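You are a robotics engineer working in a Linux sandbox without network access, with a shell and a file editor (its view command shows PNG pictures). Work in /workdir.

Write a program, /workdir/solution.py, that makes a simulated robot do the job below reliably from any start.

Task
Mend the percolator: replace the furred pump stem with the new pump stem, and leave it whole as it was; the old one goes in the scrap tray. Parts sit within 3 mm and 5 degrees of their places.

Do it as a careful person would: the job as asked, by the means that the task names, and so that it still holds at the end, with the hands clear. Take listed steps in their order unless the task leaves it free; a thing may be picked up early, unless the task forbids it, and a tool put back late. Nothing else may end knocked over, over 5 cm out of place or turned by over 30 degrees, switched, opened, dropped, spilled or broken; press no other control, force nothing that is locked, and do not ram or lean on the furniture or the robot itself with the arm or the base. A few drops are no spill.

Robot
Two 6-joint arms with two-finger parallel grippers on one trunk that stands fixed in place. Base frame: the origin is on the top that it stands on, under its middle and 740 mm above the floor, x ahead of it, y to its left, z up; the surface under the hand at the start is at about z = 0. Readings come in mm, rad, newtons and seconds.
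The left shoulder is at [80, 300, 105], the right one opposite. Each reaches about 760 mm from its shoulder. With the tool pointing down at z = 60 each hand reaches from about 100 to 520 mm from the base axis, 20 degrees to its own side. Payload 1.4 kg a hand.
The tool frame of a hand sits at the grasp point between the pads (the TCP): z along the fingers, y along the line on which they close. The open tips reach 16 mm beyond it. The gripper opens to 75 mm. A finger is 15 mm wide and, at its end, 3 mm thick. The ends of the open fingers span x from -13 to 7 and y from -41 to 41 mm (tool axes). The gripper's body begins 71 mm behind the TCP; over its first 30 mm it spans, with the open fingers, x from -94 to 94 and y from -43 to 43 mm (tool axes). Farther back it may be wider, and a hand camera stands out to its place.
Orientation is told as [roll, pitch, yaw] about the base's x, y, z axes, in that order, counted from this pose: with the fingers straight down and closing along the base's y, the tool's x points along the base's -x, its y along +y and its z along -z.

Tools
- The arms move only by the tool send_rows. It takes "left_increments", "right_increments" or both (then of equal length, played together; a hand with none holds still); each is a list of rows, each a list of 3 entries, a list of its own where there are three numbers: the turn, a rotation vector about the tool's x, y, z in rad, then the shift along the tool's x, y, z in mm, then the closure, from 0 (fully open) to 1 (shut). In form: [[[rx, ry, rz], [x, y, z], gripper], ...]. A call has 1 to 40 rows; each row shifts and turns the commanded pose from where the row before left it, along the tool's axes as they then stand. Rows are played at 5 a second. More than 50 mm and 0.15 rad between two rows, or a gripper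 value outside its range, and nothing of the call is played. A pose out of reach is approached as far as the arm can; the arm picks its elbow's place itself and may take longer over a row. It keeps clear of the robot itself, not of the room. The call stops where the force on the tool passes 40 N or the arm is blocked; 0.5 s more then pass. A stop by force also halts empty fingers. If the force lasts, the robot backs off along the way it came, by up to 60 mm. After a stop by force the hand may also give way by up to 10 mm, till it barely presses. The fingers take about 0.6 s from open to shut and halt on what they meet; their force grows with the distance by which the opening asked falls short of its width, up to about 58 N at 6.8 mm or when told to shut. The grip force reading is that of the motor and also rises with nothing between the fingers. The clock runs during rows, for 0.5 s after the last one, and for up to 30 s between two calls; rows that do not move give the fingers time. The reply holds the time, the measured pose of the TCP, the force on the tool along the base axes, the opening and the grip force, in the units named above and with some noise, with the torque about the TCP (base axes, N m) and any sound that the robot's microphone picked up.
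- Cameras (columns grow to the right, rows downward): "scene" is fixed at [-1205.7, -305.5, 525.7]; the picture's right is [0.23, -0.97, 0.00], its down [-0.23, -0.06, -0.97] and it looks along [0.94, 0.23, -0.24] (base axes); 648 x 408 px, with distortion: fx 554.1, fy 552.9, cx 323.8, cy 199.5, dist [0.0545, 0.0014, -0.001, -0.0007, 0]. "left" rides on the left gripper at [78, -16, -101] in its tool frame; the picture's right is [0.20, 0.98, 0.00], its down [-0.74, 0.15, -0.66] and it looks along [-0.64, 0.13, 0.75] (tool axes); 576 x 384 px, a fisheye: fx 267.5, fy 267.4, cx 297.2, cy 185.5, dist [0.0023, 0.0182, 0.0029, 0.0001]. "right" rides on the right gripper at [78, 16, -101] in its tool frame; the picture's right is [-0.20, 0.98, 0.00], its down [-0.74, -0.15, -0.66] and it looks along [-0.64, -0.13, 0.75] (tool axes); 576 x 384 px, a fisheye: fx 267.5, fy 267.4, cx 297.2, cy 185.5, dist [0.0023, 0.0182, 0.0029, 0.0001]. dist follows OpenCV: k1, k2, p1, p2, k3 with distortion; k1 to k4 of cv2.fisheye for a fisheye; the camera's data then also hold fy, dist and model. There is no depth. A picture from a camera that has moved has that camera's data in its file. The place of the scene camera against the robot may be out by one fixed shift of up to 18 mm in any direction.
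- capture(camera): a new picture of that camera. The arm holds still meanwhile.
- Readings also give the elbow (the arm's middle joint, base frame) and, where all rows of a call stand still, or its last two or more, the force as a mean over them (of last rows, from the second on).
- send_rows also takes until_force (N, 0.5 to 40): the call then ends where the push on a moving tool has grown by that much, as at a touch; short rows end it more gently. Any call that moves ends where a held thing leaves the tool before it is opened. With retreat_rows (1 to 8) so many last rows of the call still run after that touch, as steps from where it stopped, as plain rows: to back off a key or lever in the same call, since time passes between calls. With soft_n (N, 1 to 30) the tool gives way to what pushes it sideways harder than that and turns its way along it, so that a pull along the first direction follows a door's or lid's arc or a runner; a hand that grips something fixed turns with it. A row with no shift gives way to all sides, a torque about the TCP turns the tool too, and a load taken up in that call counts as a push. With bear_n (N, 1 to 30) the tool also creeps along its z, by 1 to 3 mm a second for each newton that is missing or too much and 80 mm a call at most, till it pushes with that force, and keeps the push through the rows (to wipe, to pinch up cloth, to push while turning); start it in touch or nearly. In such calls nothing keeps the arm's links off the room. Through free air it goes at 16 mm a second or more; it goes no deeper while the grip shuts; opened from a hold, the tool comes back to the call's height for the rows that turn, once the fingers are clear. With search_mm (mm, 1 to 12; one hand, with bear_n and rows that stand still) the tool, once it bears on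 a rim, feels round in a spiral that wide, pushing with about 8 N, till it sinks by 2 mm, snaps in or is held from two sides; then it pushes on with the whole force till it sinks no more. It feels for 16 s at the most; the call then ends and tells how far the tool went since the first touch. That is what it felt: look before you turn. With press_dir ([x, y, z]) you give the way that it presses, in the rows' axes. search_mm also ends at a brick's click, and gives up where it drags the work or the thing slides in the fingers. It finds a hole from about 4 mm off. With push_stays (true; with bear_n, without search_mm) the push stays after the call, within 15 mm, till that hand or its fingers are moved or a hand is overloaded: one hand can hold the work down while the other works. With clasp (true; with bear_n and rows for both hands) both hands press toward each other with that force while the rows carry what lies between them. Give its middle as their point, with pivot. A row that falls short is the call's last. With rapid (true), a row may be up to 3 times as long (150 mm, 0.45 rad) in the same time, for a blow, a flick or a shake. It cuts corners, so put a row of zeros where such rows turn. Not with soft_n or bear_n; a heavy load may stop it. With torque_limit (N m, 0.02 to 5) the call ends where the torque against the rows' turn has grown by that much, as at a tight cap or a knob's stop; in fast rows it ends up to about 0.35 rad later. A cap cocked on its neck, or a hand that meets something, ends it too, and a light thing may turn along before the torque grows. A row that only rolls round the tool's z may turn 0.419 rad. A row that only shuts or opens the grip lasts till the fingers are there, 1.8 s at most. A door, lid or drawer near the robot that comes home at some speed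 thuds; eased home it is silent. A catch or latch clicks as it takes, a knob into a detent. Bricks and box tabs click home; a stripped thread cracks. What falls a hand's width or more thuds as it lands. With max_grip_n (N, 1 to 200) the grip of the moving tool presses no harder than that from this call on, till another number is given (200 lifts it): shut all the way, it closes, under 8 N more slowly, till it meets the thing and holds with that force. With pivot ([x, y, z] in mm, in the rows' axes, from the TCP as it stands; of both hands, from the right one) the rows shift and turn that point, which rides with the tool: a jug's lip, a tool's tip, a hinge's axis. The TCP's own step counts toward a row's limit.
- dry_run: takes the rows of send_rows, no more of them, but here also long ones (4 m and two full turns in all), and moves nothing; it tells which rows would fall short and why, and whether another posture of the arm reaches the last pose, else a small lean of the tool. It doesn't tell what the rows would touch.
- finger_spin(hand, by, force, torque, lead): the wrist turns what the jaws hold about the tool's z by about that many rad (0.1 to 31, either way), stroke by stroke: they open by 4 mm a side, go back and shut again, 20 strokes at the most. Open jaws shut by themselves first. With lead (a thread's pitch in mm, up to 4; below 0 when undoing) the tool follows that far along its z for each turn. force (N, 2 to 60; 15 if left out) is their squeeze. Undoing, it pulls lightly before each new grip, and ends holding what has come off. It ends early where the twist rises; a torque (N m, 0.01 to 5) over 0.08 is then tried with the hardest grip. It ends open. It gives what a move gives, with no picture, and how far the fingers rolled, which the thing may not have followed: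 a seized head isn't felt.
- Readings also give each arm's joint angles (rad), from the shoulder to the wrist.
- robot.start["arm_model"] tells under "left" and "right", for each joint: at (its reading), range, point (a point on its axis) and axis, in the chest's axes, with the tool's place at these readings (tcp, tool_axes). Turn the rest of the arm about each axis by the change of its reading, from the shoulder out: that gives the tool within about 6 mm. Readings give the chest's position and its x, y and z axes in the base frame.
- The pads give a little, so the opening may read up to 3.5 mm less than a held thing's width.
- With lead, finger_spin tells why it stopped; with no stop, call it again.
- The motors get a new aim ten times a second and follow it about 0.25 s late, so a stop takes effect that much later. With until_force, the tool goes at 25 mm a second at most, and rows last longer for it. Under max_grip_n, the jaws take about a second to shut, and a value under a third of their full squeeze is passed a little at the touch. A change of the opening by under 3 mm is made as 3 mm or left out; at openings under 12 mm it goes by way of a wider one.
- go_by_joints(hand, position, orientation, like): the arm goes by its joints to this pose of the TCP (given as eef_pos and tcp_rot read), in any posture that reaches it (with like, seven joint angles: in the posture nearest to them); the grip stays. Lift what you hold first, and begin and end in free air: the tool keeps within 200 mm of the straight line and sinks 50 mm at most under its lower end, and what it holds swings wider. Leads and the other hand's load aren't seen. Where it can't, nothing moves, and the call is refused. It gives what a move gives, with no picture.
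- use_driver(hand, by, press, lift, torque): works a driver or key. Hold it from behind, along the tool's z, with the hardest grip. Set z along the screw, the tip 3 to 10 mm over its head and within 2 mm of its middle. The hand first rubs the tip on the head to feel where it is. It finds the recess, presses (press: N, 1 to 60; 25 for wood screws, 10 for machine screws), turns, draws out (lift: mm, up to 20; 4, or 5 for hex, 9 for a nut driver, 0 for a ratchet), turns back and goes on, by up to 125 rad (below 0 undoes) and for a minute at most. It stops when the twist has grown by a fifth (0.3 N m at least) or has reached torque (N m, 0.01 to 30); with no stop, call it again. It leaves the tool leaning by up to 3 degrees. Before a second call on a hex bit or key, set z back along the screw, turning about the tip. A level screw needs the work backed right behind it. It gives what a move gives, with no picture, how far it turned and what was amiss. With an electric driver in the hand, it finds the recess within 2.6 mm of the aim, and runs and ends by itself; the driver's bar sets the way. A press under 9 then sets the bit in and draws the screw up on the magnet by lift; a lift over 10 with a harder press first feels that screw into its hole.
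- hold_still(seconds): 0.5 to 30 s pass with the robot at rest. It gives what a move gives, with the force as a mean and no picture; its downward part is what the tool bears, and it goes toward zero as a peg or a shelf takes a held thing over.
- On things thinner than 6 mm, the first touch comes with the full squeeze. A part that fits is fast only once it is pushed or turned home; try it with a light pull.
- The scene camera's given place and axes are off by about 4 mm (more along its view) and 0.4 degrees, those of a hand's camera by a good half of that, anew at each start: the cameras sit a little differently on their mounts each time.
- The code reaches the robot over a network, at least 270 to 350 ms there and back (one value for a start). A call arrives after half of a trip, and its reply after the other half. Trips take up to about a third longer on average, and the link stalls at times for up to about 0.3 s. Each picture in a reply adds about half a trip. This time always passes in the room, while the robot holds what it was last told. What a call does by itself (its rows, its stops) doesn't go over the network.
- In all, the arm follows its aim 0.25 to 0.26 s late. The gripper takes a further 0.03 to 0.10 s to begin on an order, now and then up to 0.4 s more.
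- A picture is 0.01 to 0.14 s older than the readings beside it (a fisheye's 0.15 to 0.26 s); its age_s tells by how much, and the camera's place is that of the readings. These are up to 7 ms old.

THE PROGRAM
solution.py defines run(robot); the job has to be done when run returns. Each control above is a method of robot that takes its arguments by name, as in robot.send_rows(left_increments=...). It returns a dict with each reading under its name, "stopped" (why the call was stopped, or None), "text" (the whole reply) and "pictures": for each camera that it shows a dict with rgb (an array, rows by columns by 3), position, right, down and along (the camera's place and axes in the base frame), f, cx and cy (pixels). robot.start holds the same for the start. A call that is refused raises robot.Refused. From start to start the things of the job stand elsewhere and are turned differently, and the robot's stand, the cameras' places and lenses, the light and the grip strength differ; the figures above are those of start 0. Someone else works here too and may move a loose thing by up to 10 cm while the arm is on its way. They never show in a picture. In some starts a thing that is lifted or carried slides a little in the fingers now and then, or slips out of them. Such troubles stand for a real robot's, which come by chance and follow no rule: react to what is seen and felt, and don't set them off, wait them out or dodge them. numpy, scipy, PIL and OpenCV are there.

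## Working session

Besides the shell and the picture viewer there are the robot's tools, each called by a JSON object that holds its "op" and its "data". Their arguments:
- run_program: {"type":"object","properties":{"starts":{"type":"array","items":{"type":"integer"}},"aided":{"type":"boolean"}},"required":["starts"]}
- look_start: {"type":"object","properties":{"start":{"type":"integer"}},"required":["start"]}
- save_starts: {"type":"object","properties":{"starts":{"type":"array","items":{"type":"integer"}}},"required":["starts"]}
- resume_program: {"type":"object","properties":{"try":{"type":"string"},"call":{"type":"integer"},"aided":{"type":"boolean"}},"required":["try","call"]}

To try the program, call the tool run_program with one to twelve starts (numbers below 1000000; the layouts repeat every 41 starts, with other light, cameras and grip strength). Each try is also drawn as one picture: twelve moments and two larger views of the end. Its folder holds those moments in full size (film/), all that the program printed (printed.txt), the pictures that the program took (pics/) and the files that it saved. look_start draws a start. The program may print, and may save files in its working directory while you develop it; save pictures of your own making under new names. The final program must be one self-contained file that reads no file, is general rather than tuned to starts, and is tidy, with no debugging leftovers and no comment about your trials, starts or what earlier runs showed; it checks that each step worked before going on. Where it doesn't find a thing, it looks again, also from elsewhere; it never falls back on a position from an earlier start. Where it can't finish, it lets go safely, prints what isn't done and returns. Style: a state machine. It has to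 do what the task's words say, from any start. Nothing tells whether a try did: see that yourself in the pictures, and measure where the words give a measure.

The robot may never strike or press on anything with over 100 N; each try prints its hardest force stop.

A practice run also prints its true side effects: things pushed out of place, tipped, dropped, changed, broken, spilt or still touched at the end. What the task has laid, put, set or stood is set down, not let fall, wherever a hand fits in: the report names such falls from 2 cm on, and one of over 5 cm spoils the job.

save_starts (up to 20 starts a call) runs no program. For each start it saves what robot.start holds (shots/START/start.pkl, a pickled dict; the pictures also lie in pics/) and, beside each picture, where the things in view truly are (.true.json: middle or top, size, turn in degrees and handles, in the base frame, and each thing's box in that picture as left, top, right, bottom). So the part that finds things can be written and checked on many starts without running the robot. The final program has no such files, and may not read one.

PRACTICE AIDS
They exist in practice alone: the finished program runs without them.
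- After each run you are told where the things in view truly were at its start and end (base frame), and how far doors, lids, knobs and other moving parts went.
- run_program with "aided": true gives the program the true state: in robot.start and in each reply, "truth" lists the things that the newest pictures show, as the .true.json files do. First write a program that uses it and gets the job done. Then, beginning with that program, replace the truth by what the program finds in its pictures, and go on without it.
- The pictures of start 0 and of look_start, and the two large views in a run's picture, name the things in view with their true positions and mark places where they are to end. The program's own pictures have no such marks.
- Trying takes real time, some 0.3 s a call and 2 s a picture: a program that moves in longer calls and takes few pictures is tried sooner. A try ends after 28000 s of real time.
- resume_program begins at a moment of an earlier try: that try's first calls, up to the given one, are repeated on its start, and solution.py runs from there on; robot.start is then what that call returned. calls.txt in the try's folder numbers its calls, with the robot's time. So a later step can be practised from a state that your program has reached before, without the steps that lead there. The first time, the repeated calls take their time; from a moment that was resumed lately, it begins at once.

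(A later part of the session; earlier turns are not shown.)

```bash
cd /workdir && cat src/00_head.py src/10_geometry.py src/20_pictures.py src/25_shapes.py
```

```text
"""Replaces the pump stem of a percolator."""

import itertools
from functools import cached_property

import cv2
import numpy as np
from scipy import ndimage
from scipy.sparse import coo_matrix
from scipy.sparse.csgraph import connected_components
from scipy.spatial import cKDTree
from scipy.spatial.transform import Rotation

# The gripper in the tool frame (mm); a finger's y counts from its pad.
FINGERTIP_CORNERS = np.array([[5.7, -39.5, 16.0], [5.7, 39.5, 16.0]])
FINGER_SOLIDS = [
    [(6, 0, 16), (6, 3, 16), (-4, 0, 16), (-4, 2, 16), (7, 0, 0), (7, 6, 0), (-13, 0, 0), (-13, 3, 0)],
    [(7, 0, 0), (7, 6, 0), (-13, 0, 0), (11, 0, -52), (11, 25, -52), (-62, 0, -58), (11, 25, -70), (11, 0, -70)],
]
PALM_SOLID = [(x, y, z) for x in (-45, 34) for y in (-46, 46) for z in (-71, -100)]
# Balls (x, y, z, radius) that cover a finger, and the rest of the hand.
FINGER_BALLS = np.array([(1, 2, 11, 5), (-3, 3, 0, 9), (-8, 5, -15, 13), (-2, 10, -33, 13), (-24, 6, -33, 13),
                         (-1, 12, -55, 15), (-28, 10, -55, 15), (-54, 6, -58, 15), (-80, 4, -67, 13)], float)
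HAND_BALLS = np.array([(x, y, -88, 22) for x in (-26, 16) for y in (-28, 28)]
                      + [(0, 0, z, 34) for z in (-118, -150, -186)] + [(55, 0, -120, 16), (86, 0, -110, 28)], float)
# The pole between the arms, as (radius, height) corners, and the plate under each arm.
POLE = [(50, 0), (50, 45), (38, 50), (38, 100), (22, 110), (22, 600)]
BASE_PLATE = (70.0, 200.0, 15.0)

UP = np.array([0.0, 0.0, 1.0])
FINGERS_DOWN = np.diag([-1.0, 1.0, -1.0])

SOUND_ERROR = 0.55  # pixels by which features may miss after a good calibration
SURVEY_VIEWS = [  # degrees inward, radius, height, pitch, swing, roll
    (0, 270, 230, 25, 0, 0), (-40, 220, 210, 15, 0, 0), (-10, 200, 205, 15, 0, -25), (20, 260, 260, 35, -25, 20),
    (30, 200, 205, 15, 0, 0), (45, 270, 235, 25, 25, -25), (55, 200, 280, 40, 0, 0), (60, 190, 205, 15, 0, 25),
    (85, 180, 205, 15, 0, 0), (35, 280, 225, 22, 0, 0)]
def unit(v):
    v = np.asarray(v, float)
    return v / np.maximum(np.linalg.norm(v, axis=-1, keepdims=True), 1e-12)


def length(v):
    return float(np.linalg.norm(v))


def at_height(point, z):
    return np.array([point[0], point[1], z], float)


def heading(angle):
    return np.array([np.cos(angle), np.sin(angle), 0.0])


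def bearing(v):
    return float(np.arctan2(v[1], v[0]))


def wrap(angle):
    return (angle + np.pi) % (2 * np.pi) - np.pi


def turn(rotvec):
    """Rotation matrices of rotation vectors."""
    rotvec = np.asarray(rotvec, float)
    return Rotation.from_rotvec(rotvec.reshape(-1, 3)).as_matrix().reshape(rotvec.shape + (3,))


def turn_of(matrix):
    return Rotation.from_matrix(matrix).as_rotvec()


def turn_between(a, b):
    """The least rotation that takes direction a to direction b."""
    axis = np.cross(a, b)
    return turn(unit(axis) * np.arctan2(length(axis), np.dot(a, b)))


def lean_of(axis):
    """Degrees between an axis and the vertical."""
    return float(np.degrees(np.arccos(np.clip(axis[2], -1, 1))))


def orthonormal(matrix):
    u, _, vt = np.linalg.svd(np.asarray(matrix, float))
    return u @ vt


def pointing(yaw, pitch, roll=0.0):
    """Tool axes with the fingers raised by pitch degrees from straight down towards yaw (rad)."""
    return (turn([0, 0, yaw]) @ turn([0, -np.radians(pitch), 0]) @ FINGERS_DOWN
            @ turn([0, 0, np.radians(roll)]))


class Pose:
    """A place p and axes R."""

    def __init__(self, p, R):
        self.p, self.R = np.array(p, float), np.array(R, float)

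    def __mul__(self, other):
        return Pose(self.p + self.R @ other.p, self.R @ other.R)

    def inverse(self):
        return Pose(-self.R.T @ self.p, self.R.T)

    def to_world(self, points):
        return np.asarray(points, float) @ self.R.T + self.p

    def to_local(self, points):
        return (np.asarray(points, float) - self.p) @ self.R

    def shifted(self, shift):
        return Pose(self.p + shift, self.R)

    def towards(self, other, share):
        return Pose(self.p + share * (other.p - self.p),
                    self.R @ turn(share * turn_of(self.R.T @ other.R)))

    def angle_to(self, other):
        return length(turn_of(self.R.T @ other.R))


class Chain:
    """Kinematics of one arm, and how its true joint angles differ from the motors' readings."""

    JOINTS = [0, 1, 3, 4, 5, 6]
    SAG = np.radians([0, 0.05, 0.09, 0.4, 0.65, 0])  # rad for each N m of the links' weight

    def __init__(self, model, chest):
        self.zero = np.array(model["at"])[self.JOINTS]
        self.limits = np.array(model["range"])[self.JOINTS]
        self.points = chest.to_world(np.array(model["point"])[self.JOINTS])
        self.axes = unit(np.array(model["axis"])[self.JOINTS]) @ chest.R.T
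        self.tool = chest * Pose(model["tcp"], orthonormal(np.transpose(model["tool_axes"])))
        self.base = at_height(self.points[0], 0)
        self.offsets, self.shift = np.zeros(6), np.zeros(3)

    def frames(self, q):
        """Tool place and axes, and the joints' points and axes, for each row of joint angles."""
        q = np.atleast_2d(q)
        turns = turn((q - self.zero)[:, :, None] * self.axes)
        R, shift = np.tile(np.eye(3), (len(q), 1, 1)), np.zeros((len(q), 3))
        points, axes = np.empty((2, len(q), 6, 3))
        for j in range(6):
            points[:, j], axes[:, j] = R @ self.points[j] + shift, R @ self.axes[j]
            R = R @ turns[:, j]
            shift = points[:, j] - R @ self.points[j]
        return R @ self.tool.p + shift, R @ self.tool.R, points, axes

    def pose(self, q):
        p, R, _, _ = self.frames(q)
        return Pose(p[0], R[0])

    def slack(self, q):
        """True less read joint angles."""
        tcp, _, points, axes = self.frames(q)
        weights = [(1, 1.2, (points[:, 1] + points[:, 2]) / 2), (2, 0.9, (points[:, 2] + points[:, 3]) / 2),
                   (3, 0.7, points[:, 3]), (5, 0.7, (points[:, 5] + tcp) / 2)]
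        torque = np.zeros((len(tcp), 6))
        for last, mass, centre in weights:
            moments = np.cross(centre[:, None] - points, [0, 0, -0.0098 * mass])
            torque[:, :last + 1] += np.sum(moments * axes, axis=2)[:, :last + 1]
        return self.offsets + self.SAG * torque

    def true_pose(self, read_pose, q):
        """Where the tool truly is at these readings."""
        return (read_pose * self.pose(q).inverse() * self.pose(q + self.slack(q)[0])).shifted(self.shift)

    def solve(self, poses):
        """Read joint angles that truly give these poses, and their least distance to a joint's end."""
        p, R = np.array([t.p for t in poses]) - self.shift, np.array([t.R for t in poses])
        q = np.tile([0, 0.4, 1.3, 1.0, 1.57, 0.0], (len(p), 1))
        q[:, 0] = self.zero[0] + self.axes[0, 2] * (
            np.arctan2(p[:, 1] - self.base[1], p[:, 0] - self.base[0]) - bearing(self.tool.p - self.base))
        for _ in range(30):
            tcp, axes_now, points, axes = self.frames(q)
            error = np.hstack([(p - tcp) / 200, turn_of(R @ axes_now.transpose(0, 2, 1))])
            if np.abs(error).max() < 1e-5:
                break
            jacobian = np.concatenate([np.cross(axes, tcp[:, None] - points) / 200, axes], axis=2)
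            step = np.linalg.solve(jacobian @ jacobian.transpose(0, 2, 1) + 1e-3 * np.eye(6),
                                   jacobian @ error[:, :, None])[:, :, 0]
            step /= np.maximum(1, np.abs(step).max(axis=1, keepdims=True) / 0.5)
            q = np.clip(q + step, self.limits[:, 0] - 0.2, self.limits[:, 1] + 0.2)
        read = q - self.slack(q - self.offsets)
        both = np.stack([q, read])
        room = np.minimum(both - self.limits[:, 0], self.limits[:, 1] - both).min(axis=(0, 2))
        room = np.minimum(room, (read[:, 2] - 0.45) / 2)
        return read, np.where(np.abs(error).max(axis=1) < 2e-3, room, -1.0)
class Picture:
    """A hand camera's picture with the camera's pose."""

    def __init__(self, data):
        self.rgb = np.asarray(data["rgb"], np.uint8)
        self.focus = np.array([data["f"], data["fy"]], float)
        self.centre = np.array([data["cx"], data["cy"]], float)
        self.dist = np.array(data["dist"], float)
        self.read_pose = Pose(data["position"], orthonormal(
            np.transpose([data["right"], data["down"], data["along"]])))
        self.camera = self.read_pose
        self.tool = None
        self.arm = None
        self.q = None
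        self.usable = None

    def bend(self, angle):
        a2, k = angle * angle, self.dist
        return 1 + a2 * (k[0] + a2 * (k[1] + a2 * (k[2] + a2 * k[3])))

    def project_local(self, points):
        across = np.hypot(points[..., 0], points[..., 1]) + 1e-9
        angle = np.minimum(np.arctan2(across, points[..., 2]), 1.6)
        return points[..., :2] * (angle * self.bend(angle) / across)[..., None] * self.focus + self.centre

    def project(self, points):
        return self.project_local(self.camera.to_local(points))

    def local_rays(self, pixels):
        flat = (np.asarray(pixels, float) - self.centre) / self.focus
        bent = np.linalg.norm(flat, axis=-1) + 1e-12
        angle = bent
        for _ in range(8):
            angle = bent / self.bend(angle)
        return np.concatenate([flat * (np.sin(angle) / bent)[..., None], np.cos(angle)[..., None]], axis=-1)

    def rays(self, pixels):
        return self.local_rays(pixels) @ self.camera.R.T

    def mask_own_hand(self, width):
        """Marks the pixels that show the room, not the fingers or the dark corners."""
        rows, cols = self.rgb.shape[:2]
        mask = np.zeros((rows, cols), np.uint8)
        cv2.circle(mask, tuple(int(c) for c in self.centre), int(1.1 * self.focus[0]), 1, -1)
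        mask[:2], mask[-2:], mask[:, :2], mask[:, -2:] = 0, 0, 0, 0
        hand = np.zeros_like(mask)
        solids = [np.array(solid, float) * [1, side, 1] + [0, side * width / 2, 0]
                  for solid in FINGER_SOLIDS for side in (-1, 1)] + [np.array(PALM_SOLID, float)]
        for solid in solids:
            between = (solid[:, None] + solid[None]).reshape(-1, 3) / 2
            outline = cv2.convexHull(np.round(self.project(self.tool.to_world(between))).astype(np.int32))
            cv2.fillConvexPoly(hand, outline, 1)
        self.usable = (mask & (1 - cv2.dilate(hand, np.ones((5, 5), np.uint8)))).astype(np.float32)

    @cached_property
    def tones(self):
        """Smoothed colours on a scale that doesn't depend on the exposure."""
        rgb = self.rgb.astype(np.float32) + 4
        level = np.percentile(rgb[self.usable > 0].mean(axis=1), 50)
        return cv2.GaussianBlur(100 * np.sqrt(rgb / level), (0, 0), 0.7).astype(np.float32)

    @cached_property
    def slopes(self):
        """Products of the colour gradients (xx, xy, yy) and the mask."""
        gx = cv2.Sobel(self.tones, cv2.CV_32F, 1, 0, scale=1 / 8)
        gy = cv2.Sobel(self.tones, cv2.CV_32F, 0, 1, scale=1 / 8)
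        return np.dstack([(gx * gx).sum(2), (gx * gy).sum(2), (gy * gy).sum(2), self.usable])

    @cached_property
    def hues(self):
        """Logarithms of red and of blue over green."""
        logs = np.log(cv2.GaussianBlur(self.rgb.astype(np.float32) + 6, (0, 0), 1.0))
        return np.dstack([logs[..., 0] - logs[..., 1], logs[..., 2] - logs[..., 1]])


def sample(image, pixels):
    """Bilinear values of an image at pixels; zero outside it."""
    flat = pixels.reshape(-1, 2)
    grid = np.zeros((-(-len(flat) // 1024) * 1024, 2), np.float32)
    grid[:len(flat)] = flat
    values = cv2.remap(image, grid.reshape(-1, 1024, 2), None, cv2.INTER_LINEAR)
    return values.reshape(len(grid), -1)[:len(flat)].reshape(pixels.shape[:-1] + image.shape[2:])


def robust_fit(residuals, x, prior, spread, scale, rounds):
    """Gauss-Newton with Cauchy weights on the rows of residuals(x) and a normal prior on x."""
    x, spread = np.array(x, float), np.asarray(spread, float)
    for _ in range(rounds):
        now = residuals(x)
        weights = 1 / np.sqrt(1 + np.sum(now * now, axis=1, keepdims=True) / scale ** 2) / scale
        steps = np.diag(np.minimum(spread, 1.0) * 1e-3)
        jacobian = np.stack([((residuals(x + step) - now) * weights).ravel() * s / step.sum()
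                             for step, s in zip(steps, spread)], axis=1)
        normal = jacobian.T @ jacobian + np.eye(len(x))
        x -= spread * np.linalg.solve(normal, jacobian.T @ (now * weights).ravel() + (x - prior) / spread)
    return x


def find_fingertips(pictures):
    """Pixels of the two open fingertips, from pictures that differ in all but the hand."""
    first = pictures[0]
    light = np.percentile([p.rgb.max(axis=2) / np.median(p.rgb.max(axis=2)) for p in pictures], 60, axis=0)
    tips = []
    for corner in FINGERTIP_CORNERS:
        left, top = np.round(first.project(first.tool.to_world(corner))).astype(int) - 20
        patch = cv2.resize(light[top:top + 45, left:left + 41], None, fx=6, fy=6, interpolation=cv2.INTER_CUBIC)
        dark = patch < (np.percentile(patch, 4) + np.percentile(patch, 60)) / 2
        _, labels, stats, _ = cv2.connectedComponentsWithStats(dark.astype(np.uint8))
        rows, cols = np.nonzero(labels == 1 + np.argmax(stats[1:, cv2.CC_STAT_AREA]))
        tip = np.array([cols[rows < rows.min() + 9].mean(), rows.min()])
        tips.append((tip + 0.5) / 6 - 0.5 + [left, top])
    return np.array(tips)


def track_features(pictures):
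    """Picture numbers, track numbers and camera rays of features that several pictures share."""
    sift, matcher = cv2.SIFT_create(1500, contrastThreshold=0.02, enable_precise_upscale=True), cv2.BFMatcher()
    rays, marks = [], []
    for picture in pictures:
        grey = cv2.normalize(cv2.cvtColor(picture.rgb, cv2.COLOR_RGB2GRAY), None, 0, 255, cv2.NORM_MINMAX)
        points, described = sift.detectAndCompute(
            grey, cv2.erode(picture.usable.astype(np.uint8), np.ones((13, 13), np.uint8)))
        rays.append(picture.local_rays(np.array([k.pt for k in points]).reshape(-1, 2)))
        marks.append(described)
    first = np.cumsum([0] + [len(r) for r in rays])
    links = [np.zeros((0, 2), int)]
    for i, j in itertools.combinations(range(len(pictures)), 2):
        if min(len(rays[i]), len(rays[j])) < 20 or pictures[i].camera.R[:, 2] @ pictures[j].camera.R[:, 2] < 0.6:
            continue
        pairs = np.array([(a.queryIdx, a.trainIdx) for a, b in matcher.knnMatch(marks[i], marks[j], k=2)
                          if a.distance < 0.72 * b.distance], int).reshape(-1, 2)
        a, b = rays[i][pairs[:, 0]], rays[j][pairs[:, 1]]
        if len(pairs) < 15:
            continue
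        _, good = cv2.findEssentialMat(a[:, :2] / a[:, 2:], b[:, :2] / b[:, 2:], np.eye(3), cv2.RANSAC, 0.999, 0.003)
        if good is not None and good.sum() >= 12:
            links.append(pairs[good.ravel() > 0] + [first[i], first[j]])
    links = np.concatenate(links)
    _, track = connected_components(coo_matrix((np.ones(len(links)), links.T), shape=(first[-1],) * 2), directed=False)
    view = np.repeat(np.arange(len(pictures)), np.diff(first))
    seen = np.zeros((track.max() + 1, len(pictures)), int)
    np.add.at(seen, (track, view), 1)
    keep = ((seen.sum(axis=1) >= 2) & (seen.max(axis=1) == 1))[track]
    return view[keep], np.unique(track[keep], return_inverse=True)[1], np.concatenate(rays)[keep]


def triangulate(origins, rays, track):
    across = np.eye(3) - rays[:, :, None] * rays[:, None]
    member = coo_matrix((np.ones(len(track)), (track, np.arange(len(track))))).tocsr()
    matrices = (member @ across.reshape(-1, 9)).reshape(-1, 3, 3) + 1e-9 * np.eye(3)
    return np.linalg.solve(matrices, (member @ (across @ origins[:, :, None])[:, :, 0])[:, :, None])[:, :, 0]


def calibrate(chain, read_mount, pictures, features):
    """Sets the chain's joint offsets from the pictures' features.

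    Returns the camera's true mount and the features' median error in pixels.
    """
    view, track, rays = features
    if len(view) < 100:
        return read_mount, np.inf
    tips = find_fingertips(pictures)
    q = np.array([p.q for p in pictures])
    chain.offsets = np.zeros(6)
    sagged = q + chain.slack(q)
    residue = [p.read_pose * read_mount.inverse() * chain.pose(p.q).inverse() for p in pictures]
    residue_p, residue_R = np.array([r.p for r in residue]), np.array([r.R for r in residue])

    def mount_of(x):
        return read_mount * Pose(x[3:], turn(x[:3]))

    def residuals(offsets, mount_error):
        mount = mount_of(mount_error)
        p, R, _, _ = chain.frames(sagged + offsets)
        places = (residue_R @ (p + R @ mount.p)[:, :, None])[:, :, 0] + residue_p
        world_rays = ((residue_R @ R @ mount.R)[view] @ rays[:, :, None])[:, :, 0]
        sight = unit(triangulate(places[view], world_rays, track)[track] - places[view])
        return np.cross(sight, world_rays) * pictures[0].focus[0]

    def tip_residuals(mount_error):
        return pictures[0].project_local(mount_of(mount_error).to_local(FINGERTIP_CORNERS)) - tips

    def error(x):
        return float(np.median(np.linalg.norm(residuals(x[:6], x[6:]), axis=1)))

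    spread = np.r_[np.radians([0.3, 0.5, 0.5, 3, 3, 3]), [0.004] * 3, 2.0, 2.0, 6.0]
    kinship = np.sqrt(200 / len(view))  # the features' errors aren't independent
    x = np.zeros(12)
    for scale in (8.0, 3.0, 1.5):
        x[6:] = robust_fit(tip_residuals, x[6:], 0, spread[6:], scale, 4)
    for scale in (20.0, 6.0, 2.0, 0.8):
        x[:6] = robust_fit(lambda offsets: residuals(offsets, x[6:]), x[:6], 0, kinship * spread[:6], scale, 5)
    if error(x) > SOUND_ERROR:
        x = robust_fit(lambda y: np.vstack([residuals(y[:6], y[6:])] + [np.pad(tip_residuals(y[6:]), [(0, 0), (0, 1)])] * 15),
                       x, 0, kinship * spread, 1.0, 6)
    chain.offsets = x[:6]
    chain.shift = chain.tool.p - chain.pose(chain.zero + chain.slack(chain.zero)[0]).p
    return mount_of(x[6:]), error(x)
class Shape:
    """A turned part: its outline of (radius, height) corners, and which of its edges show in pictures."""

    def __init__(self, outline, rings, sides=()):
        self.outline = np.array(outline, float)
        self.rings, self.sides = np.array(rings, float), np.array(sides, float).reshape(-1, 4)
        self.radius, self.height = self.outline.max(axis=0)

    def lying(self, place, yaw):
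        """The pose on its side on the table, with its base over place and its top towards yaw."""
        low, high = self.outline[1, 0], self.outline[-2, 0]
        slope = np.arctan2(low - high, self.height)
        return Pose(at_height(place, low * np.cos(slope)), turn([0, 0, yaw]) @ turn([0, np.pi / 2 + slope, 0]))

    def edges(self, eye):
        """Points and directions of the edges, as seen from eye (all in the part's frame)."""
        points, directions = [], []
        for r, z in self.rings:
            angles = np.linspace(0, 2 * np.pi, int(14 + 1.3 * r), endpoint=False) + bearing(eye)
            points.append(np.stack([r * np.cos(angles), r * np.sin(angles), np.full(len(angles), z)], axis=1))
            directions.append(np.stack([-np.sin(angles), np.cos(angles), 0 * angles], axis=1))
        for r0, z0, r1, z1 in self.sides:
            r, z = np.linspace((r0, z0), (r1, z1), int(min(z1 - z0, 70) / 3) + 2).T
            slope = (r1 - r0) / (z1 - z0)
            cosine = (r0 + slope * (eye[2] - z0)) / max(np.hypot(eye[0], eye[1]), 1e-6)
            for side in (-1, 1) if abs(cosine) < 1 else ():
                out = heading(bearing(eye) + side * np.arccos(cosine))
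                points.append(r[:, None] * out + z[:, None] * UP)
                directions.append(np.tile(unit(slope * out + UP), (len(r), 1)))
        return np.concatenate(points), np.concatenate(directions)

    def hides(self, points, eye):
        """Which of the points this shape hides from the eye (all in the part's frame)."""
        way = unit(eye[:2] - points[:, :2])
        hidden = np.abs(way[:, 0] * eye[1] - way[:, 1] * eye[0]) < self.radius
        points = points[hidden]
        sight = eye - points
        (r0, z0), (r1, z1) = self.outline[:-1].T, self.outline[1:].T
        r0, r1, z1 = r0 - 0.15, r1 - 0.15, np.where(np.abs(z1 - z0) < 0.01, z0 - 0.01, z1)
        slope = (r1 - r0) / (z1 - z0)
        r, rise = r0 + slope * (points[:, 2:] - z0), slope * sight[:, 2:]
        a = np.sum(sight[:, :2] ** 2, axis=1, keepdims=True) - rise ** 2
        b = np.sum(sight[:, :2] * points[:, :2], axis=1, keepdims=True) - rise * r
        c = np.sum(points[:, :2] ** 2, axis=1, keepdims=True) - r ** 2
        square = b * b - a * c
        share = (np.array([-1, 1])[:, None, None] * np.sqrt(np.abs(square)) - b) / a
        along = (points[:, 2:] + share * sight[:, 2:] - z0) / (z1 - z0)
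        hit = (square > 0) & (along >= 0) & (along <= 1) & (share < 1)
        hidden[hidden] = np.any(hit & (share * np.linalg.norm(sight, axis=1, keepdims=True) > 1.5), axis=(0, 2))
        return hidden


def upright(place):
    return Pose(place, np.eye(3))


def in_view(points, picture, screens):
    """Which of the points lie in the picture, hidden neither by the hand nor by a (shape, pose) of screens."""
    shown = sample(picture.usable, picture.project(points)) > 0.99
    for screen, place in screens:
        shown[shown] = ~screen.hides(place.to_local(points[shown]), place.to_local(picture.camera.p))
    return shown


def visible_edges(shape, pose, picture, screens):
    """Points and directions, in the part's frame, of the edges in view."""
    points, directions = shape.edges(pose.to_local(picture.camera.p))
    shown = in_view(pose.to_world(points), picture, [(shape, pose), *screens])
    return points[shown], directions[shown]


def in_picture(picture, points, directions):
    """Pixels of edge points, and the unit normals of the edges there."""
    pixels = picture.project(points)
    along = unit(picture.project(points + 0.5 * directions) - pixels)
    return pixels, along[..., ::-1] * [-1, 1]


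def edge_strength(picture, pixels, normals):
    """How much more the colour changes across these edges than along them, and whether they are in view."""
    xx, xy, yy, usable = np.moveaxis(sample(picture.slopes, pixels), -1, 0)
    nx, ny = normals[..., 0], normals[..., 1]
    across = np.maximum(nx * nx * xx + 2 * nx * ny * xy + ny * ny * yy, 0)
    return np.maximum(np.sqrt(across) - np.sqrt(np.maximum(xx + yy - across, 0)), 0), usable > 0.99


def likeness(shape, poses, pictures, screens=(), thin=1):
    """How well the pictures show the shape at each of these poses, which lie close together."""
    places, axes = np.array([t.p for t in poses]), np.array([t.R for t in poses])
    total, count = np.zeros((2, len(poses)))
    for picture in pictures:
        points, directions = visible_edges(shape, poses[len(poses) // 2], picture, screens)
        if len(points):
            strength, usable = edge_strength(picture, *in_picture(
                picture, places[:, None] + points[::thin] @ axes.transpose(0, 2, 1),
                directions[::thin] @ axes.transpose(0, 2, 1)))
            total += np.sum(usable * strength / (strength + 4), axis=1)
            count += usable.sum(axis=1)
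    return total / (count + 10)


def match_edges(shape, pose, picture, screens, reach):
    """Edge points in the part's frame, with the pixels and normals of the picture's edges nearest to them."""
    points, directions = visible_edges(shape, pose, picture, screens)
    pixels, normals = in_picture(picture, pose.to_world(points), directions @ pose.R.T)
    offsets = np.arange(-reach - 0.5, reach + 0.6, 0.5)
    if not len(points):
        return points, pixels, normals, np.zeros(0)
    strength, usable = edge_strength(picture, pixels[:, None] + offsets[:, None] * normals[:, None], normals[:, None])
    inner = strength[:, 1:-1]
    peaks = (inner >= strength[:, :-2]) & (inner > strength[:, 2:]) & usable[:, :-2] & usable[:, 2:]
    worth = peaks * inner / (inner + 4) * np.exp(-0.5 * (offsets[1:-1] / reach) ** 2)
    rows, best = np.arange(len(points)), worth.argmax(axis=1)
    before, peak, after = (strength[rows, best + i] for i in range(3))
    offset = offsets[best + 1] + 0.25 * (after - before) / np.maximum(2 * peak - before - after, 1e-6)
    weight = np.where(worth[rows, best] > 0, peak / (peak + 4), 0) * (peak > 1.2)
    return points, pixels + np.where(weight > 0, offset, 0)[:, None] * normals, normals, weight


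def fit_shape(shape, guess, pictures, screens=(), spread=(5, 5, 3, 0.002, 0.002), reaches=(3, 2, 1.5, 1.5), prior=None):
    """The pose near guess at which the shape's edges fit the pictures, and the share of them that do.

    spread tells how far the place (mm) and the lean (rad) may well be from prior, or else from guess.
    """
    prior = prior or guess

    def pose_of(x):
        return Pose(prior.p + x[:3], prior.R @ turn([x[3], x[4], 0]))

    def residuals(x):
        pose = pose_of(x)
        return np.concatenate([np.sum((picture.project(pose.to_world(points)) - pixels) * normals, axis=1) * weight
                               for picture, (points, pixels, normals, weight) in zip(pictures, matches)])[:, None]

    x = np.concatenate([guess.p - prior.p, np.cross(UP, guess.R[:, 2] @ prior.R)[:2]])
    for reach in reaches:
        matches = [match_edges(shape, pose_of(x), picture, screens, reach) for picture in pictures]
        x = robust_fit(residuals, x, 0, spread, 0.25 * reach, 3)
    weights = np.concatenate([match[3] for match in matches])
    fitting = (weights > 0) & (np.abs(residuals(x)[:, 0]) < weights)
    return pose_of(x), float(fitting.sum() / (len(weights) + 5))


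def span(reach, step):
    """Values from -reach to reach, with 0 in the middle."""
    count = int(round(reach / step))
    return step * np.arange(-count, count + 1)


def best_fit(shape, poses, pictures, screens, spread, prior, tries=4):
    """Fits the shape from the likeliest few of these poses; returns the best pose and its share of fitting edges."""
    scores = likeness(shape, poses, pictures, screens, thin=2)
    marks = np.array([np.concatenate([pose.p, 40 * pose.R[:, 2]]) for pose in poses])
    fits = []
    for _ in range(tries):
        best = int(np.argmax(scores))
        fits.append(fit_shape(shape, poses[best], pictures, screens, spread, prior=prior))
        scores[np.linalg.norm(marks - marks[best], axis=1) < 2.0] = -1
    return max(fits, key=lambda fit: likeness(shape, [fit[0]], pictures, screens)[0])


def fit_standing(shape, guess, pictures, screens=(), across=6.0, height=4.0, lean=0.003):
    """Fits a shape that stands within so many mm of guess."""
    poses = [guess.shifted([x, y, z]) for x in span(across, 1.0) for y in span(across, 1.0) for z in span(height, 1.3)]
    return best_fit(shape, poses, pictures, screens, (across, across, max(height / 2, 0.05), lean, lean), guess)


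def fit_lying(shape, middle, yaws, pictures, screens=(), across=6.0):
    """Fits a shape that lies on its side towards one of the yaws, its widest part within so many mm of middle."""
    offsets = [(x, y, 0) for x in span(across, max(1.0, across / 8)) for y in span(across, max(1.0, across / 8))]
    guesses = []
    for yaw in yaws:
        pose = shape.lying(middle - shape.height / 2 * (shape is SPRING) * heading(yaw), yaw)
        poses = [pose.shifted(offset) for offset in offsets]
        scores = likeness(shape, poses, pictures, screens, thin=2)
        guesses.append((scores.max(), poses[np.argmax(scores)]))
    fits = [fit_shape(shape, pose, pictures, screens, (3, 3, 2, 0.1, 0.02), (4, 3, 2, 1.5, 1.5))
            for _, pose in sorted(guesses, key=lambda guess: -guess[0])[:4]]
    return max(fits, key=lambda fit: likeness(shape, [fit[0]], pictures, screens)[0])


def fit_held(shape, guess, picture, pivot):
    """Fits a shape that may have slid down between the fingers and turned about the point pivot."""
    across = picture.tool.R[:, 1]
    level = unit(np.cross(across, UP))
    turned = [Pose(pivot, turn(across * angle)) * guess.shifted(-pivot) for angle in span(0.21, 0.03)]
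    fits = []
    for slide in (0, 9, 18):
        poses = [pose.shifted(x * level + (z - slide) * UP) for pose in turned for x in span(5, 1.0) for z in span(5, 1.0)]
        pose, share = best_fit(shape, poses, [picture], (), (4, 4, 4, 0.05, 0.05), guess.shifted(-slide * UP), tries=5)
        fits.append((share * likeness(shape, [pose], [picture])[0] * (1 - 0.005 * slide), pose, share))
    return max(fits, key=lambda fit: fit[0])[1:]
```

```bash
cd /workdir && cat src/26_parts.py src/30_arm.py src/40_room.py
```

```text
POT = Shape(outline=[(0, 0), (57, 0), (52.3, 124), (49.2, 124), (53, 4), (0, 4)], rings=[(52.4, 122.4), (49.2, 124)])
LID = Shape(outline=[(0, 0), (49, 0), (49, 6), (53.7, 6), (53.7, 7), (35, 15), (14, 20), (14.5, 40), (11, 46), (0, 47)],
            rings=[(53.7, 7), (11.1, 45.3)], sides=[(14.3, 22, 14.5, 38)])
SPREADER = Shape(outline=[(0, 0), (43.2, 0), (43.2, 1), (10.2, 6), (10.2, 14.2), (0, 14.2)],
                 rings=[(43.2, 1), (10.1, 14), (3.9, 14)], sides=[(10.1, 8, 10.1, 13.5)])
BASKET = Shape(outline=[(0, 0), (43.1, 0), (43.1, 38.2), (42.1, 39.2), (40.3, 39.2), (40.3, 2.7), (6.8, 2.7),
                        (6.8, 38.7), (0, 39)],
               rings=[(43.1, 38.4), (40.1, 39), (6.9, 38.7), (3.8, 39), (43.1, 1), (40.1, 2.7)],
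               sides=[(6.8, 8, 6.8, 37), (43.1, 4, 43.1, 36)])
STEM = Shape(outline=[(0, 0), (30, 0), (30, 2.5), (18, 9), (3.5, 13), (3.5, 53), (8, 53), (8, 55), (3.5, 55),
                      (3.5, 136.3), (0, 136.3)],
             rings=[(30.1, 2.5), (8, 53.7), (3.2, 136.3)], sides=[(3.5, 15, 3.5, 50), (3.5, 73, 3.5, 134)])
SPRING = Shape(outline=[(0, 0), (6.8, 0), (6.8, 16), (0, 16)], rings=[(6.5, 15.5)], sides=[(7, 1, 7, 15)])

# Middle lines of the pot's handle and spout (mm from its axis towards the handle, height).
HANDLE = np.array([(66, 112), (76, 112), (87, 112), (94, 107), (98, 101), (98, 90), (97, 80), (96, 70), (96, 59),
                   (95, 48), (91, 42), (85, 37), (76, 35), (67, 34)], float)
SPOUT = np.linspace((-58, 65), (-87, 118), 8)
TRAY_SIZE = (200.0, 110.0, 28.0)
TRAY_FLOOR = 4.0
HANDLE_OPENING = 44.0
class Trouble(Exception):
    """A step didn't come off."""


class Moved(Trouble):
    """A thing isn't where it was last seen."""


class Slipped(Trouble):
    """The held part is gone."""


class Arm:
    """One arm with its camera. Poses are true ones, save those named read."""

    def __init__(self, robot, side):
        self.robot, self.side = robot, side
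        start = robot.start
        chest = Pose(start["chest position"], orthonormal(np.transpose(start["chest axes"])))
        self.chain = Chain(start["arm_model"][side], chest)
        self.base = self.chain.base
        self.inward = -np.sign(self.base[1])
        self.take_readings(start)
        self.read_mount = self.read_pose.inverse() * Picture(start["pictures"][side]).read_pose
        self.mount = self.read_mount
        self.command = self.read_pose
        self.lag = np.zeros(3)
        self.aim = self.pose
        self.closure = 0.0
        self.heard = ""
        self.rest = self.posed(-52, 300, 220, 25)

    def take_readings(self, reply):
        def reading(name):
            return np.array(reply[f"{self.side}_{name}"], float)
        self.read_pose = Pose(reading("eef_pos"),
                              Rotation.from_euler("xyz", reading("tcp_rot")).as_matrix() @ FINGERS_DOWN)
        self.q = reading("joint angles")[Chain.JOINTS]
        self.force = reading("contact_force")
        self.width, self.squeeze = float(reading("width")), float(reading("grip_force"))

    @property
    def pose(self):
        return self.chain.true_pose(self.read_pose, self.q)

    def spot(self, angle, radius, z):
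        """A point so many degrees inward from straight ahead of the arm's base."""
        return at_height(self.base + radius * heading(self.inward * np.radians(angle)), z)

    def posed(self, angle, radius, z, pitch, swing=0, roll=0):
        """The pose at that spot; swing and roll are degrees inward."""
        point = self.spot(angle, radius, z)
        return Pose(point, pointing(self.outward(point) + self.inward * np.radians(swing), pitch, self.inward * roll))

    def outward(self, point):
        return bearing(point - self.base)

    def look(self):
        picture = Picture(self.robot.capture(camera=self.side)["pictures"][self.side])
        picture.q, picture.arm = self.q, self
        self.locate(picture)
        picture.mask_own_hand(self.width)
        return picture

    def locate(self, picture):
        picture.tool = self.chain.true_pose(picture.read_pose * self.read_mount.inverse(), picture.q)
        picture.camera = picture.tool * self.mount

    def commands_for(self, poses):
        p, R, _, _ = self.chain.frames(self.chain.solve(poses)[0])
        return [Pose(place + self.lag, axes) for place, axes in zip(p, R)]

    def rows_for(self, commands):
        steps = [a.inverse() * b for a, b in zip([self.command] + commands, commands)]
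        return [[turn_of(step.R).tolist(), step.p.tolist(), self.closure] for step in steps]

    def play(self, commands, **options):
        """Sends one call of rows and keeps track of the commanded pose."""
        reply = self.robot.send_rows(**{f"{self.side}_increments": self.rows_for(commands)}, **options)
        self.take_readings(reply)
        if "on the row's line" in reply["text"]:
            self.command = nearest_along([self.command] + commands, self.read_pose.p)
        elif reply["stopped"] or "out of reach" in reply["text"] or "now the measured" in reply["text"]:
            self.command, self.lag = self.read_pose, np.zeros(3)
        else:
            self.command = commands[-1]
        self.heard += "".join(line for line in reply["text"].splitlines() if line.startswith("heard"))
        if "left the tool" in reply["text"]:
            self.aim = self.pose
            raise Slipped(f"something slipped from the {self.side} hand")
        return reply

    def move(self, *goals, step=25.0, **options):
        """Goes through the goals on straight lines. Returns the last reply."""
        commands = [self.command]
        for command in self.commands_for(in_steps([self.aim, *goals], step)):
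            commands += in_steps([commands[-1], command], 45.0, 0.14)
        for i in range(1, len(commands), 40):
            reply = self.play(commands[i:i + 40], **options)
            if reply["stopped"] or self.command is not commands[i:i + 40][-1]:
                break
        self.aim = goals[-1] if self.command is commands[-1] else self.pose
        return reply

    def settle(self, goal, tolerance, step=25.0):
        """Goes to the goal and takes out what the soft joints leave of the way; for use in free air."""
        if goal is not self.aim:
            self.move(goal, step=step)
        for share in (0.9, 0.6, 0.6, 0.6):
            miss = goal.p - self.pose.p
            if not tolerance < length(miss) < 12 or goal is not self.aim:
                break
            self.lag = self.lag + share * miss
            self.move(goal)
        if length(goal.p - self.pose.p) > tolerance + 3:
            raise Trouble(f"the {self.side} hand doesn't get to its place")

    def feel(self, goal, force, step, slack=0.0):
        """Goes to the goal until something bears against the hand. Returns how far it stays from there.

        The joints' friction can feel like a touch, so a stop farther off than slack has to come twice.
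        """
        short = np.inf
        while self.move(goal, step=step, until_force=force)["stopped"]:
            self.aim = Pose(self.pose.p, goal.R)
            before, short = short, length(goal.p - self.pose.p)
            if short < slack or before - short < 1.5:
                return short
        return 0.0 if self.aim is goal else length(goal.p - self.pose.p)

    def grip(self, opening, force=None):
        """Opens to so many mm, or with 0 shuts with that force."""
        self.closure = 1 - opening / 75
        options = {} if force is None else {"max_grip_n": force}
        return self.play([self.command] * (2 if force is None else 4), **options)


def in_steps(poses, step, angle=0.1):
    """The poses after the first, with more between them where they lie far apart."""
    result = []
    for a, b in zip(poses, poses[1:]):
        count = int(max(1, np.ceil(length(b.p - a.p) / step), np.ceil(a.angle_to(b) / angle)))
        result += [a.towards(b, i / count) for i in range(1, count)] + [b]
    return result


def nearest_along(poses, point):
    """The pose on the way through the poses that is nearest to the point."""
    shares = [np.dot(point - a.p, b.p - a.p) / max(length(b.p - a.p) ** 2, 1e-9) for a, b in zip(poses, poses[1:])]
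    return min((a.towards(b, np.clip(share, 0, 1)) for a, b, share in zip(poses, poses[1:], shares)),
               key=lambda pose: length(pose.p - point))
def surface_points(profile, spacing=6.0):
    """Points on the surface that a line of (radius, height) corners sweeps round the z axis."""
    points = []
    for a, b in zip(profile, profile[1:]):
        for r, z in np.linspace(a, b, int(np.hypot(b[0] - a[0], b[1] - a[1]) / spacing) + 2):
            angles = np.linspace(0, 2 * np.pi, int(2 * np.pi * r / spacing) + 1, endpoint=False)
            points.append(np.stack([r * np.cos(angles), r * np.sin(angles), np.full(len(angles), z)], axis=1))
    return np.concatenate(points)


def arm_balls(arm, q, width):
    """Middles (for each row of joint angles) and radii of balls that cover an arm, the fingers first."""
    p, R, joints, _ = arm.chain.frames(q)
    fingers = [FINGER_BALLS * [1, side, 1, 1] + [0, side * width / 2, 0, 0] for side in (-1, 1)]
    hand = np.concatenate(fingers + [HAND_BALLS])
    shares = np.linspace(0, 1, 7)[:, None]
    links = [joints[:, j, None] + shares * (joints[:, j + 1] - joints[:, j])[:, None] for j in (1, 2)]
    middles = np.concatenate([p[:, None] + hand[:, :3] @ R.transpose(0, 2, 1), joints[:, 4:5], *links], axis=1)
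    return middles + arm.chain.shift, np.concatenate([hand[:, 3], np.full(15, 38.0)])


class Space:
    """Tells how freely an arm, and what it holds, passes between the things round it."""

    WIDE = 25.0  # mm of clearance that need no bettering

    def __init__(self, arm, width, other, other_pose, points, near=(), held=None):
        """points are obstacles; near are those that the fingers and the held thing may touch."""
        self.arm, self.width, self.held = arm, width, held
        self.far_tree = cKDTree(points)
        self.near_tree = cKDTree(near) if len(near) else None
        q = other.chain.solve([other_pose])[0]
        middles, self.other_radii = arm_balls(other, q + other.chain.slack(q), other.width)
        self.other_middles = middles[0]
        self.other_radii[-14:-7] += 25  # the robot keeps wide of an upper arm

    def margins(self, poses):
        """The clearance in mm and the room of the joints in rad at each pose."""
        chain = self.arm.chain
        q, room = chain.solve(poses)
        middles, radii = arm_balls(self.arm, q + chain.slack(q), self.width)
        body = np.arange(len(radii)) >= 2 * len(FINGER_BALLS)
        clear = self.gaps(self.far_tree, middles, radii)
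        clear = np.minimum(clear, (middles[:, body, 2] - radii[body]).min(axis=1))
        if self.near_tree is not None:
            clear = np.minimum(clear, self.gaps(self.near_tree, middles[:, body], radii[body]))
        camera = 2 * len(FINGER_BALLS) + len(HAND_BALLS) - 1
        own = np.linalg.norm(middles[:, camera, None] - middles[:, -14:], axis=2).min(axis=1) - radii[camera] - 38
        clear = np.minimum(clear, own + 6)
        if self.held is not None:
            points = np.array([pose.to_world(self.held) for pose in poses])
            clear = np.minimum(clear, self.gaps(self.far_tree, points, np.zeros(len(self.held))))
            middles = np.concatenate([middles, points[:, ::4]], axis=1)
            radii = np.concatenate([radii, np.full(len(self.held[::4]), 5.0)])
        apart = np.linalg.norm(middles[:, :, None] - self.other_middles, axis=3) - radii[:, None] - self.other_radii
        return np.minimum(clear, apart.min(axis=(1, 2)) - 8), room

    @staticmethod
    def gaps(tree, middles, radii):
        return (np.minimum(tree.query(middles, distance_upper_bound=80)[0], 80) - radii).min(axis=1)

    def ease(self, choices):
        """For each list of poses, the least clearance, lessened where a joint is near its end."""
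        clear, room = self.margins([pose for poses in choices for pose in poses])
        ease = np.minimum(np.minimum(clear, self.WIDE), np.where(room > 0.03, room * 150, -50))
        return np.array([part.min() for part in np.split(ease, np.cumsum([len(c) for c in choices])[:-1])])

    def arc(self, a, b):
        """Poses from a to b, swinging round the arm's base."""
        base = self.arm.base
        angles = [self.arm.outward(a.p), self.arm.outward(b.p)]
        ends = [Pose(turn([0, 0, -angle]) @ (end.p - base), turn([0, 0, -angle]) @ end.R)
                for angle, end in zip(angles, (a, b))]
        way = length(ends[1].p - ends[0].p) + abs(angles[1] - angles[0]) * max(ends[0].p[0], ends[1].p[0])
        count = int(max(1, np.ceil(way / 22), np.ceil(a.angle_to(b) / 0.1)))
        return [Pose(base, turn([0, 0, angles[0] + share * (angles[1] - angles[0])])) * ends[0].towards(ends[1], share)
                for share in np.arange(1, count) / count] + [b]

    def detours(self, start, goal):
        """Corners of ways from start to goal."""
        yield [goal]
        lowest = max(start.p[2], goal.p[2])
        for z in [lowest] + [z for z in range(80, 380, 30) if z > lowest + 10]:
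            tops = [Pose(at_height(end.p, z), end.R) for end in (start, goal)]
            yield [*tops, goal]
            yield [Pose(at_height(start.p, z), goal.R if self.held is None else start.R), goal]
            for radius in (190, 250, 320, 400):
                moved = []
                for top in tops:
                    angle = self.arm.outward(top.p)
                    swing = bearing(-top.R[:, 0] * [1, 1, 0] + top.R[:, 2] * [1, 1, 0])
                    axes = pointing(angle, max(20, z / 8)) if self.held is None else turn([0, 0, angle - swing]) @ top.R
                    moved.append(Pose(at_height(self.arm.base + radius * heading(angle), z), axes))
                yield [*moved, goal]
                yield [tops[0], *moved, tops[1], goal]
                yield [tops[0].towards(start, 0.6), *moved, tops[1].towards(goal, 0.6), goal]

    def route(self, start, goal, shunned=None):
        """Poses along the shortest way that is clear, or else along the clearest, or None.

        If it can, the way doesn't lead over the point shunned.
        """
        def way_length(corners):
            return sum(length(b.p - a.p) + 40 * a.angle_to(b) for a, b in zip([start] + corners, corners))

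        at_ends = np.minimum(self.margins([start, goal])[0], self.WIDE) - 2
        best, best_lack = None, np.inf
        for corners in sorted(self.detours(start, goal), key=way_length):
            poses = [pose for a, b in zip([start] + corners, corners) for pose in self.arc(a, b)]
            clear, room = self.margins(poses)
            places = np.array([pose.p for pose in poses])
            from_ends = np.linalg.norm(places[:, None] - [start.p, goal.p], axis=2)
            wanted = np.minimum((at_ends + 0.15 * from_ends).min(axis=1), self.WIDE - 3)
            lack = np.max(wanted - clear)
            if shunned is not None:
                off = np.linalg.norm(np.vstack([places, [start.p, goal.p]])[:, :2] - shunned[:2], axis=1)
                lack = max(lack, 0.12 * (min(115, *off[-2:] - 5) - off.min()))
            if room.min() > 0.02 and np.all(clear > np.minimum(wanted, 6)) and lack < best_lack:
                best, best_lack = poses, lack
                if lack <= 0:
                    break
        return best


def box_points(pose, size, spacing=10.0):
    """Points on the top of a box that stands at pose."""
    x, y = np.meshgrid(span(size[0] / 2, spacing), span(size[1] / 2, spacing))
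    return pose.to_world(np.stack([x.ravel(), y.ravel(), np.full(x.size, size[2])], axis=1))
```

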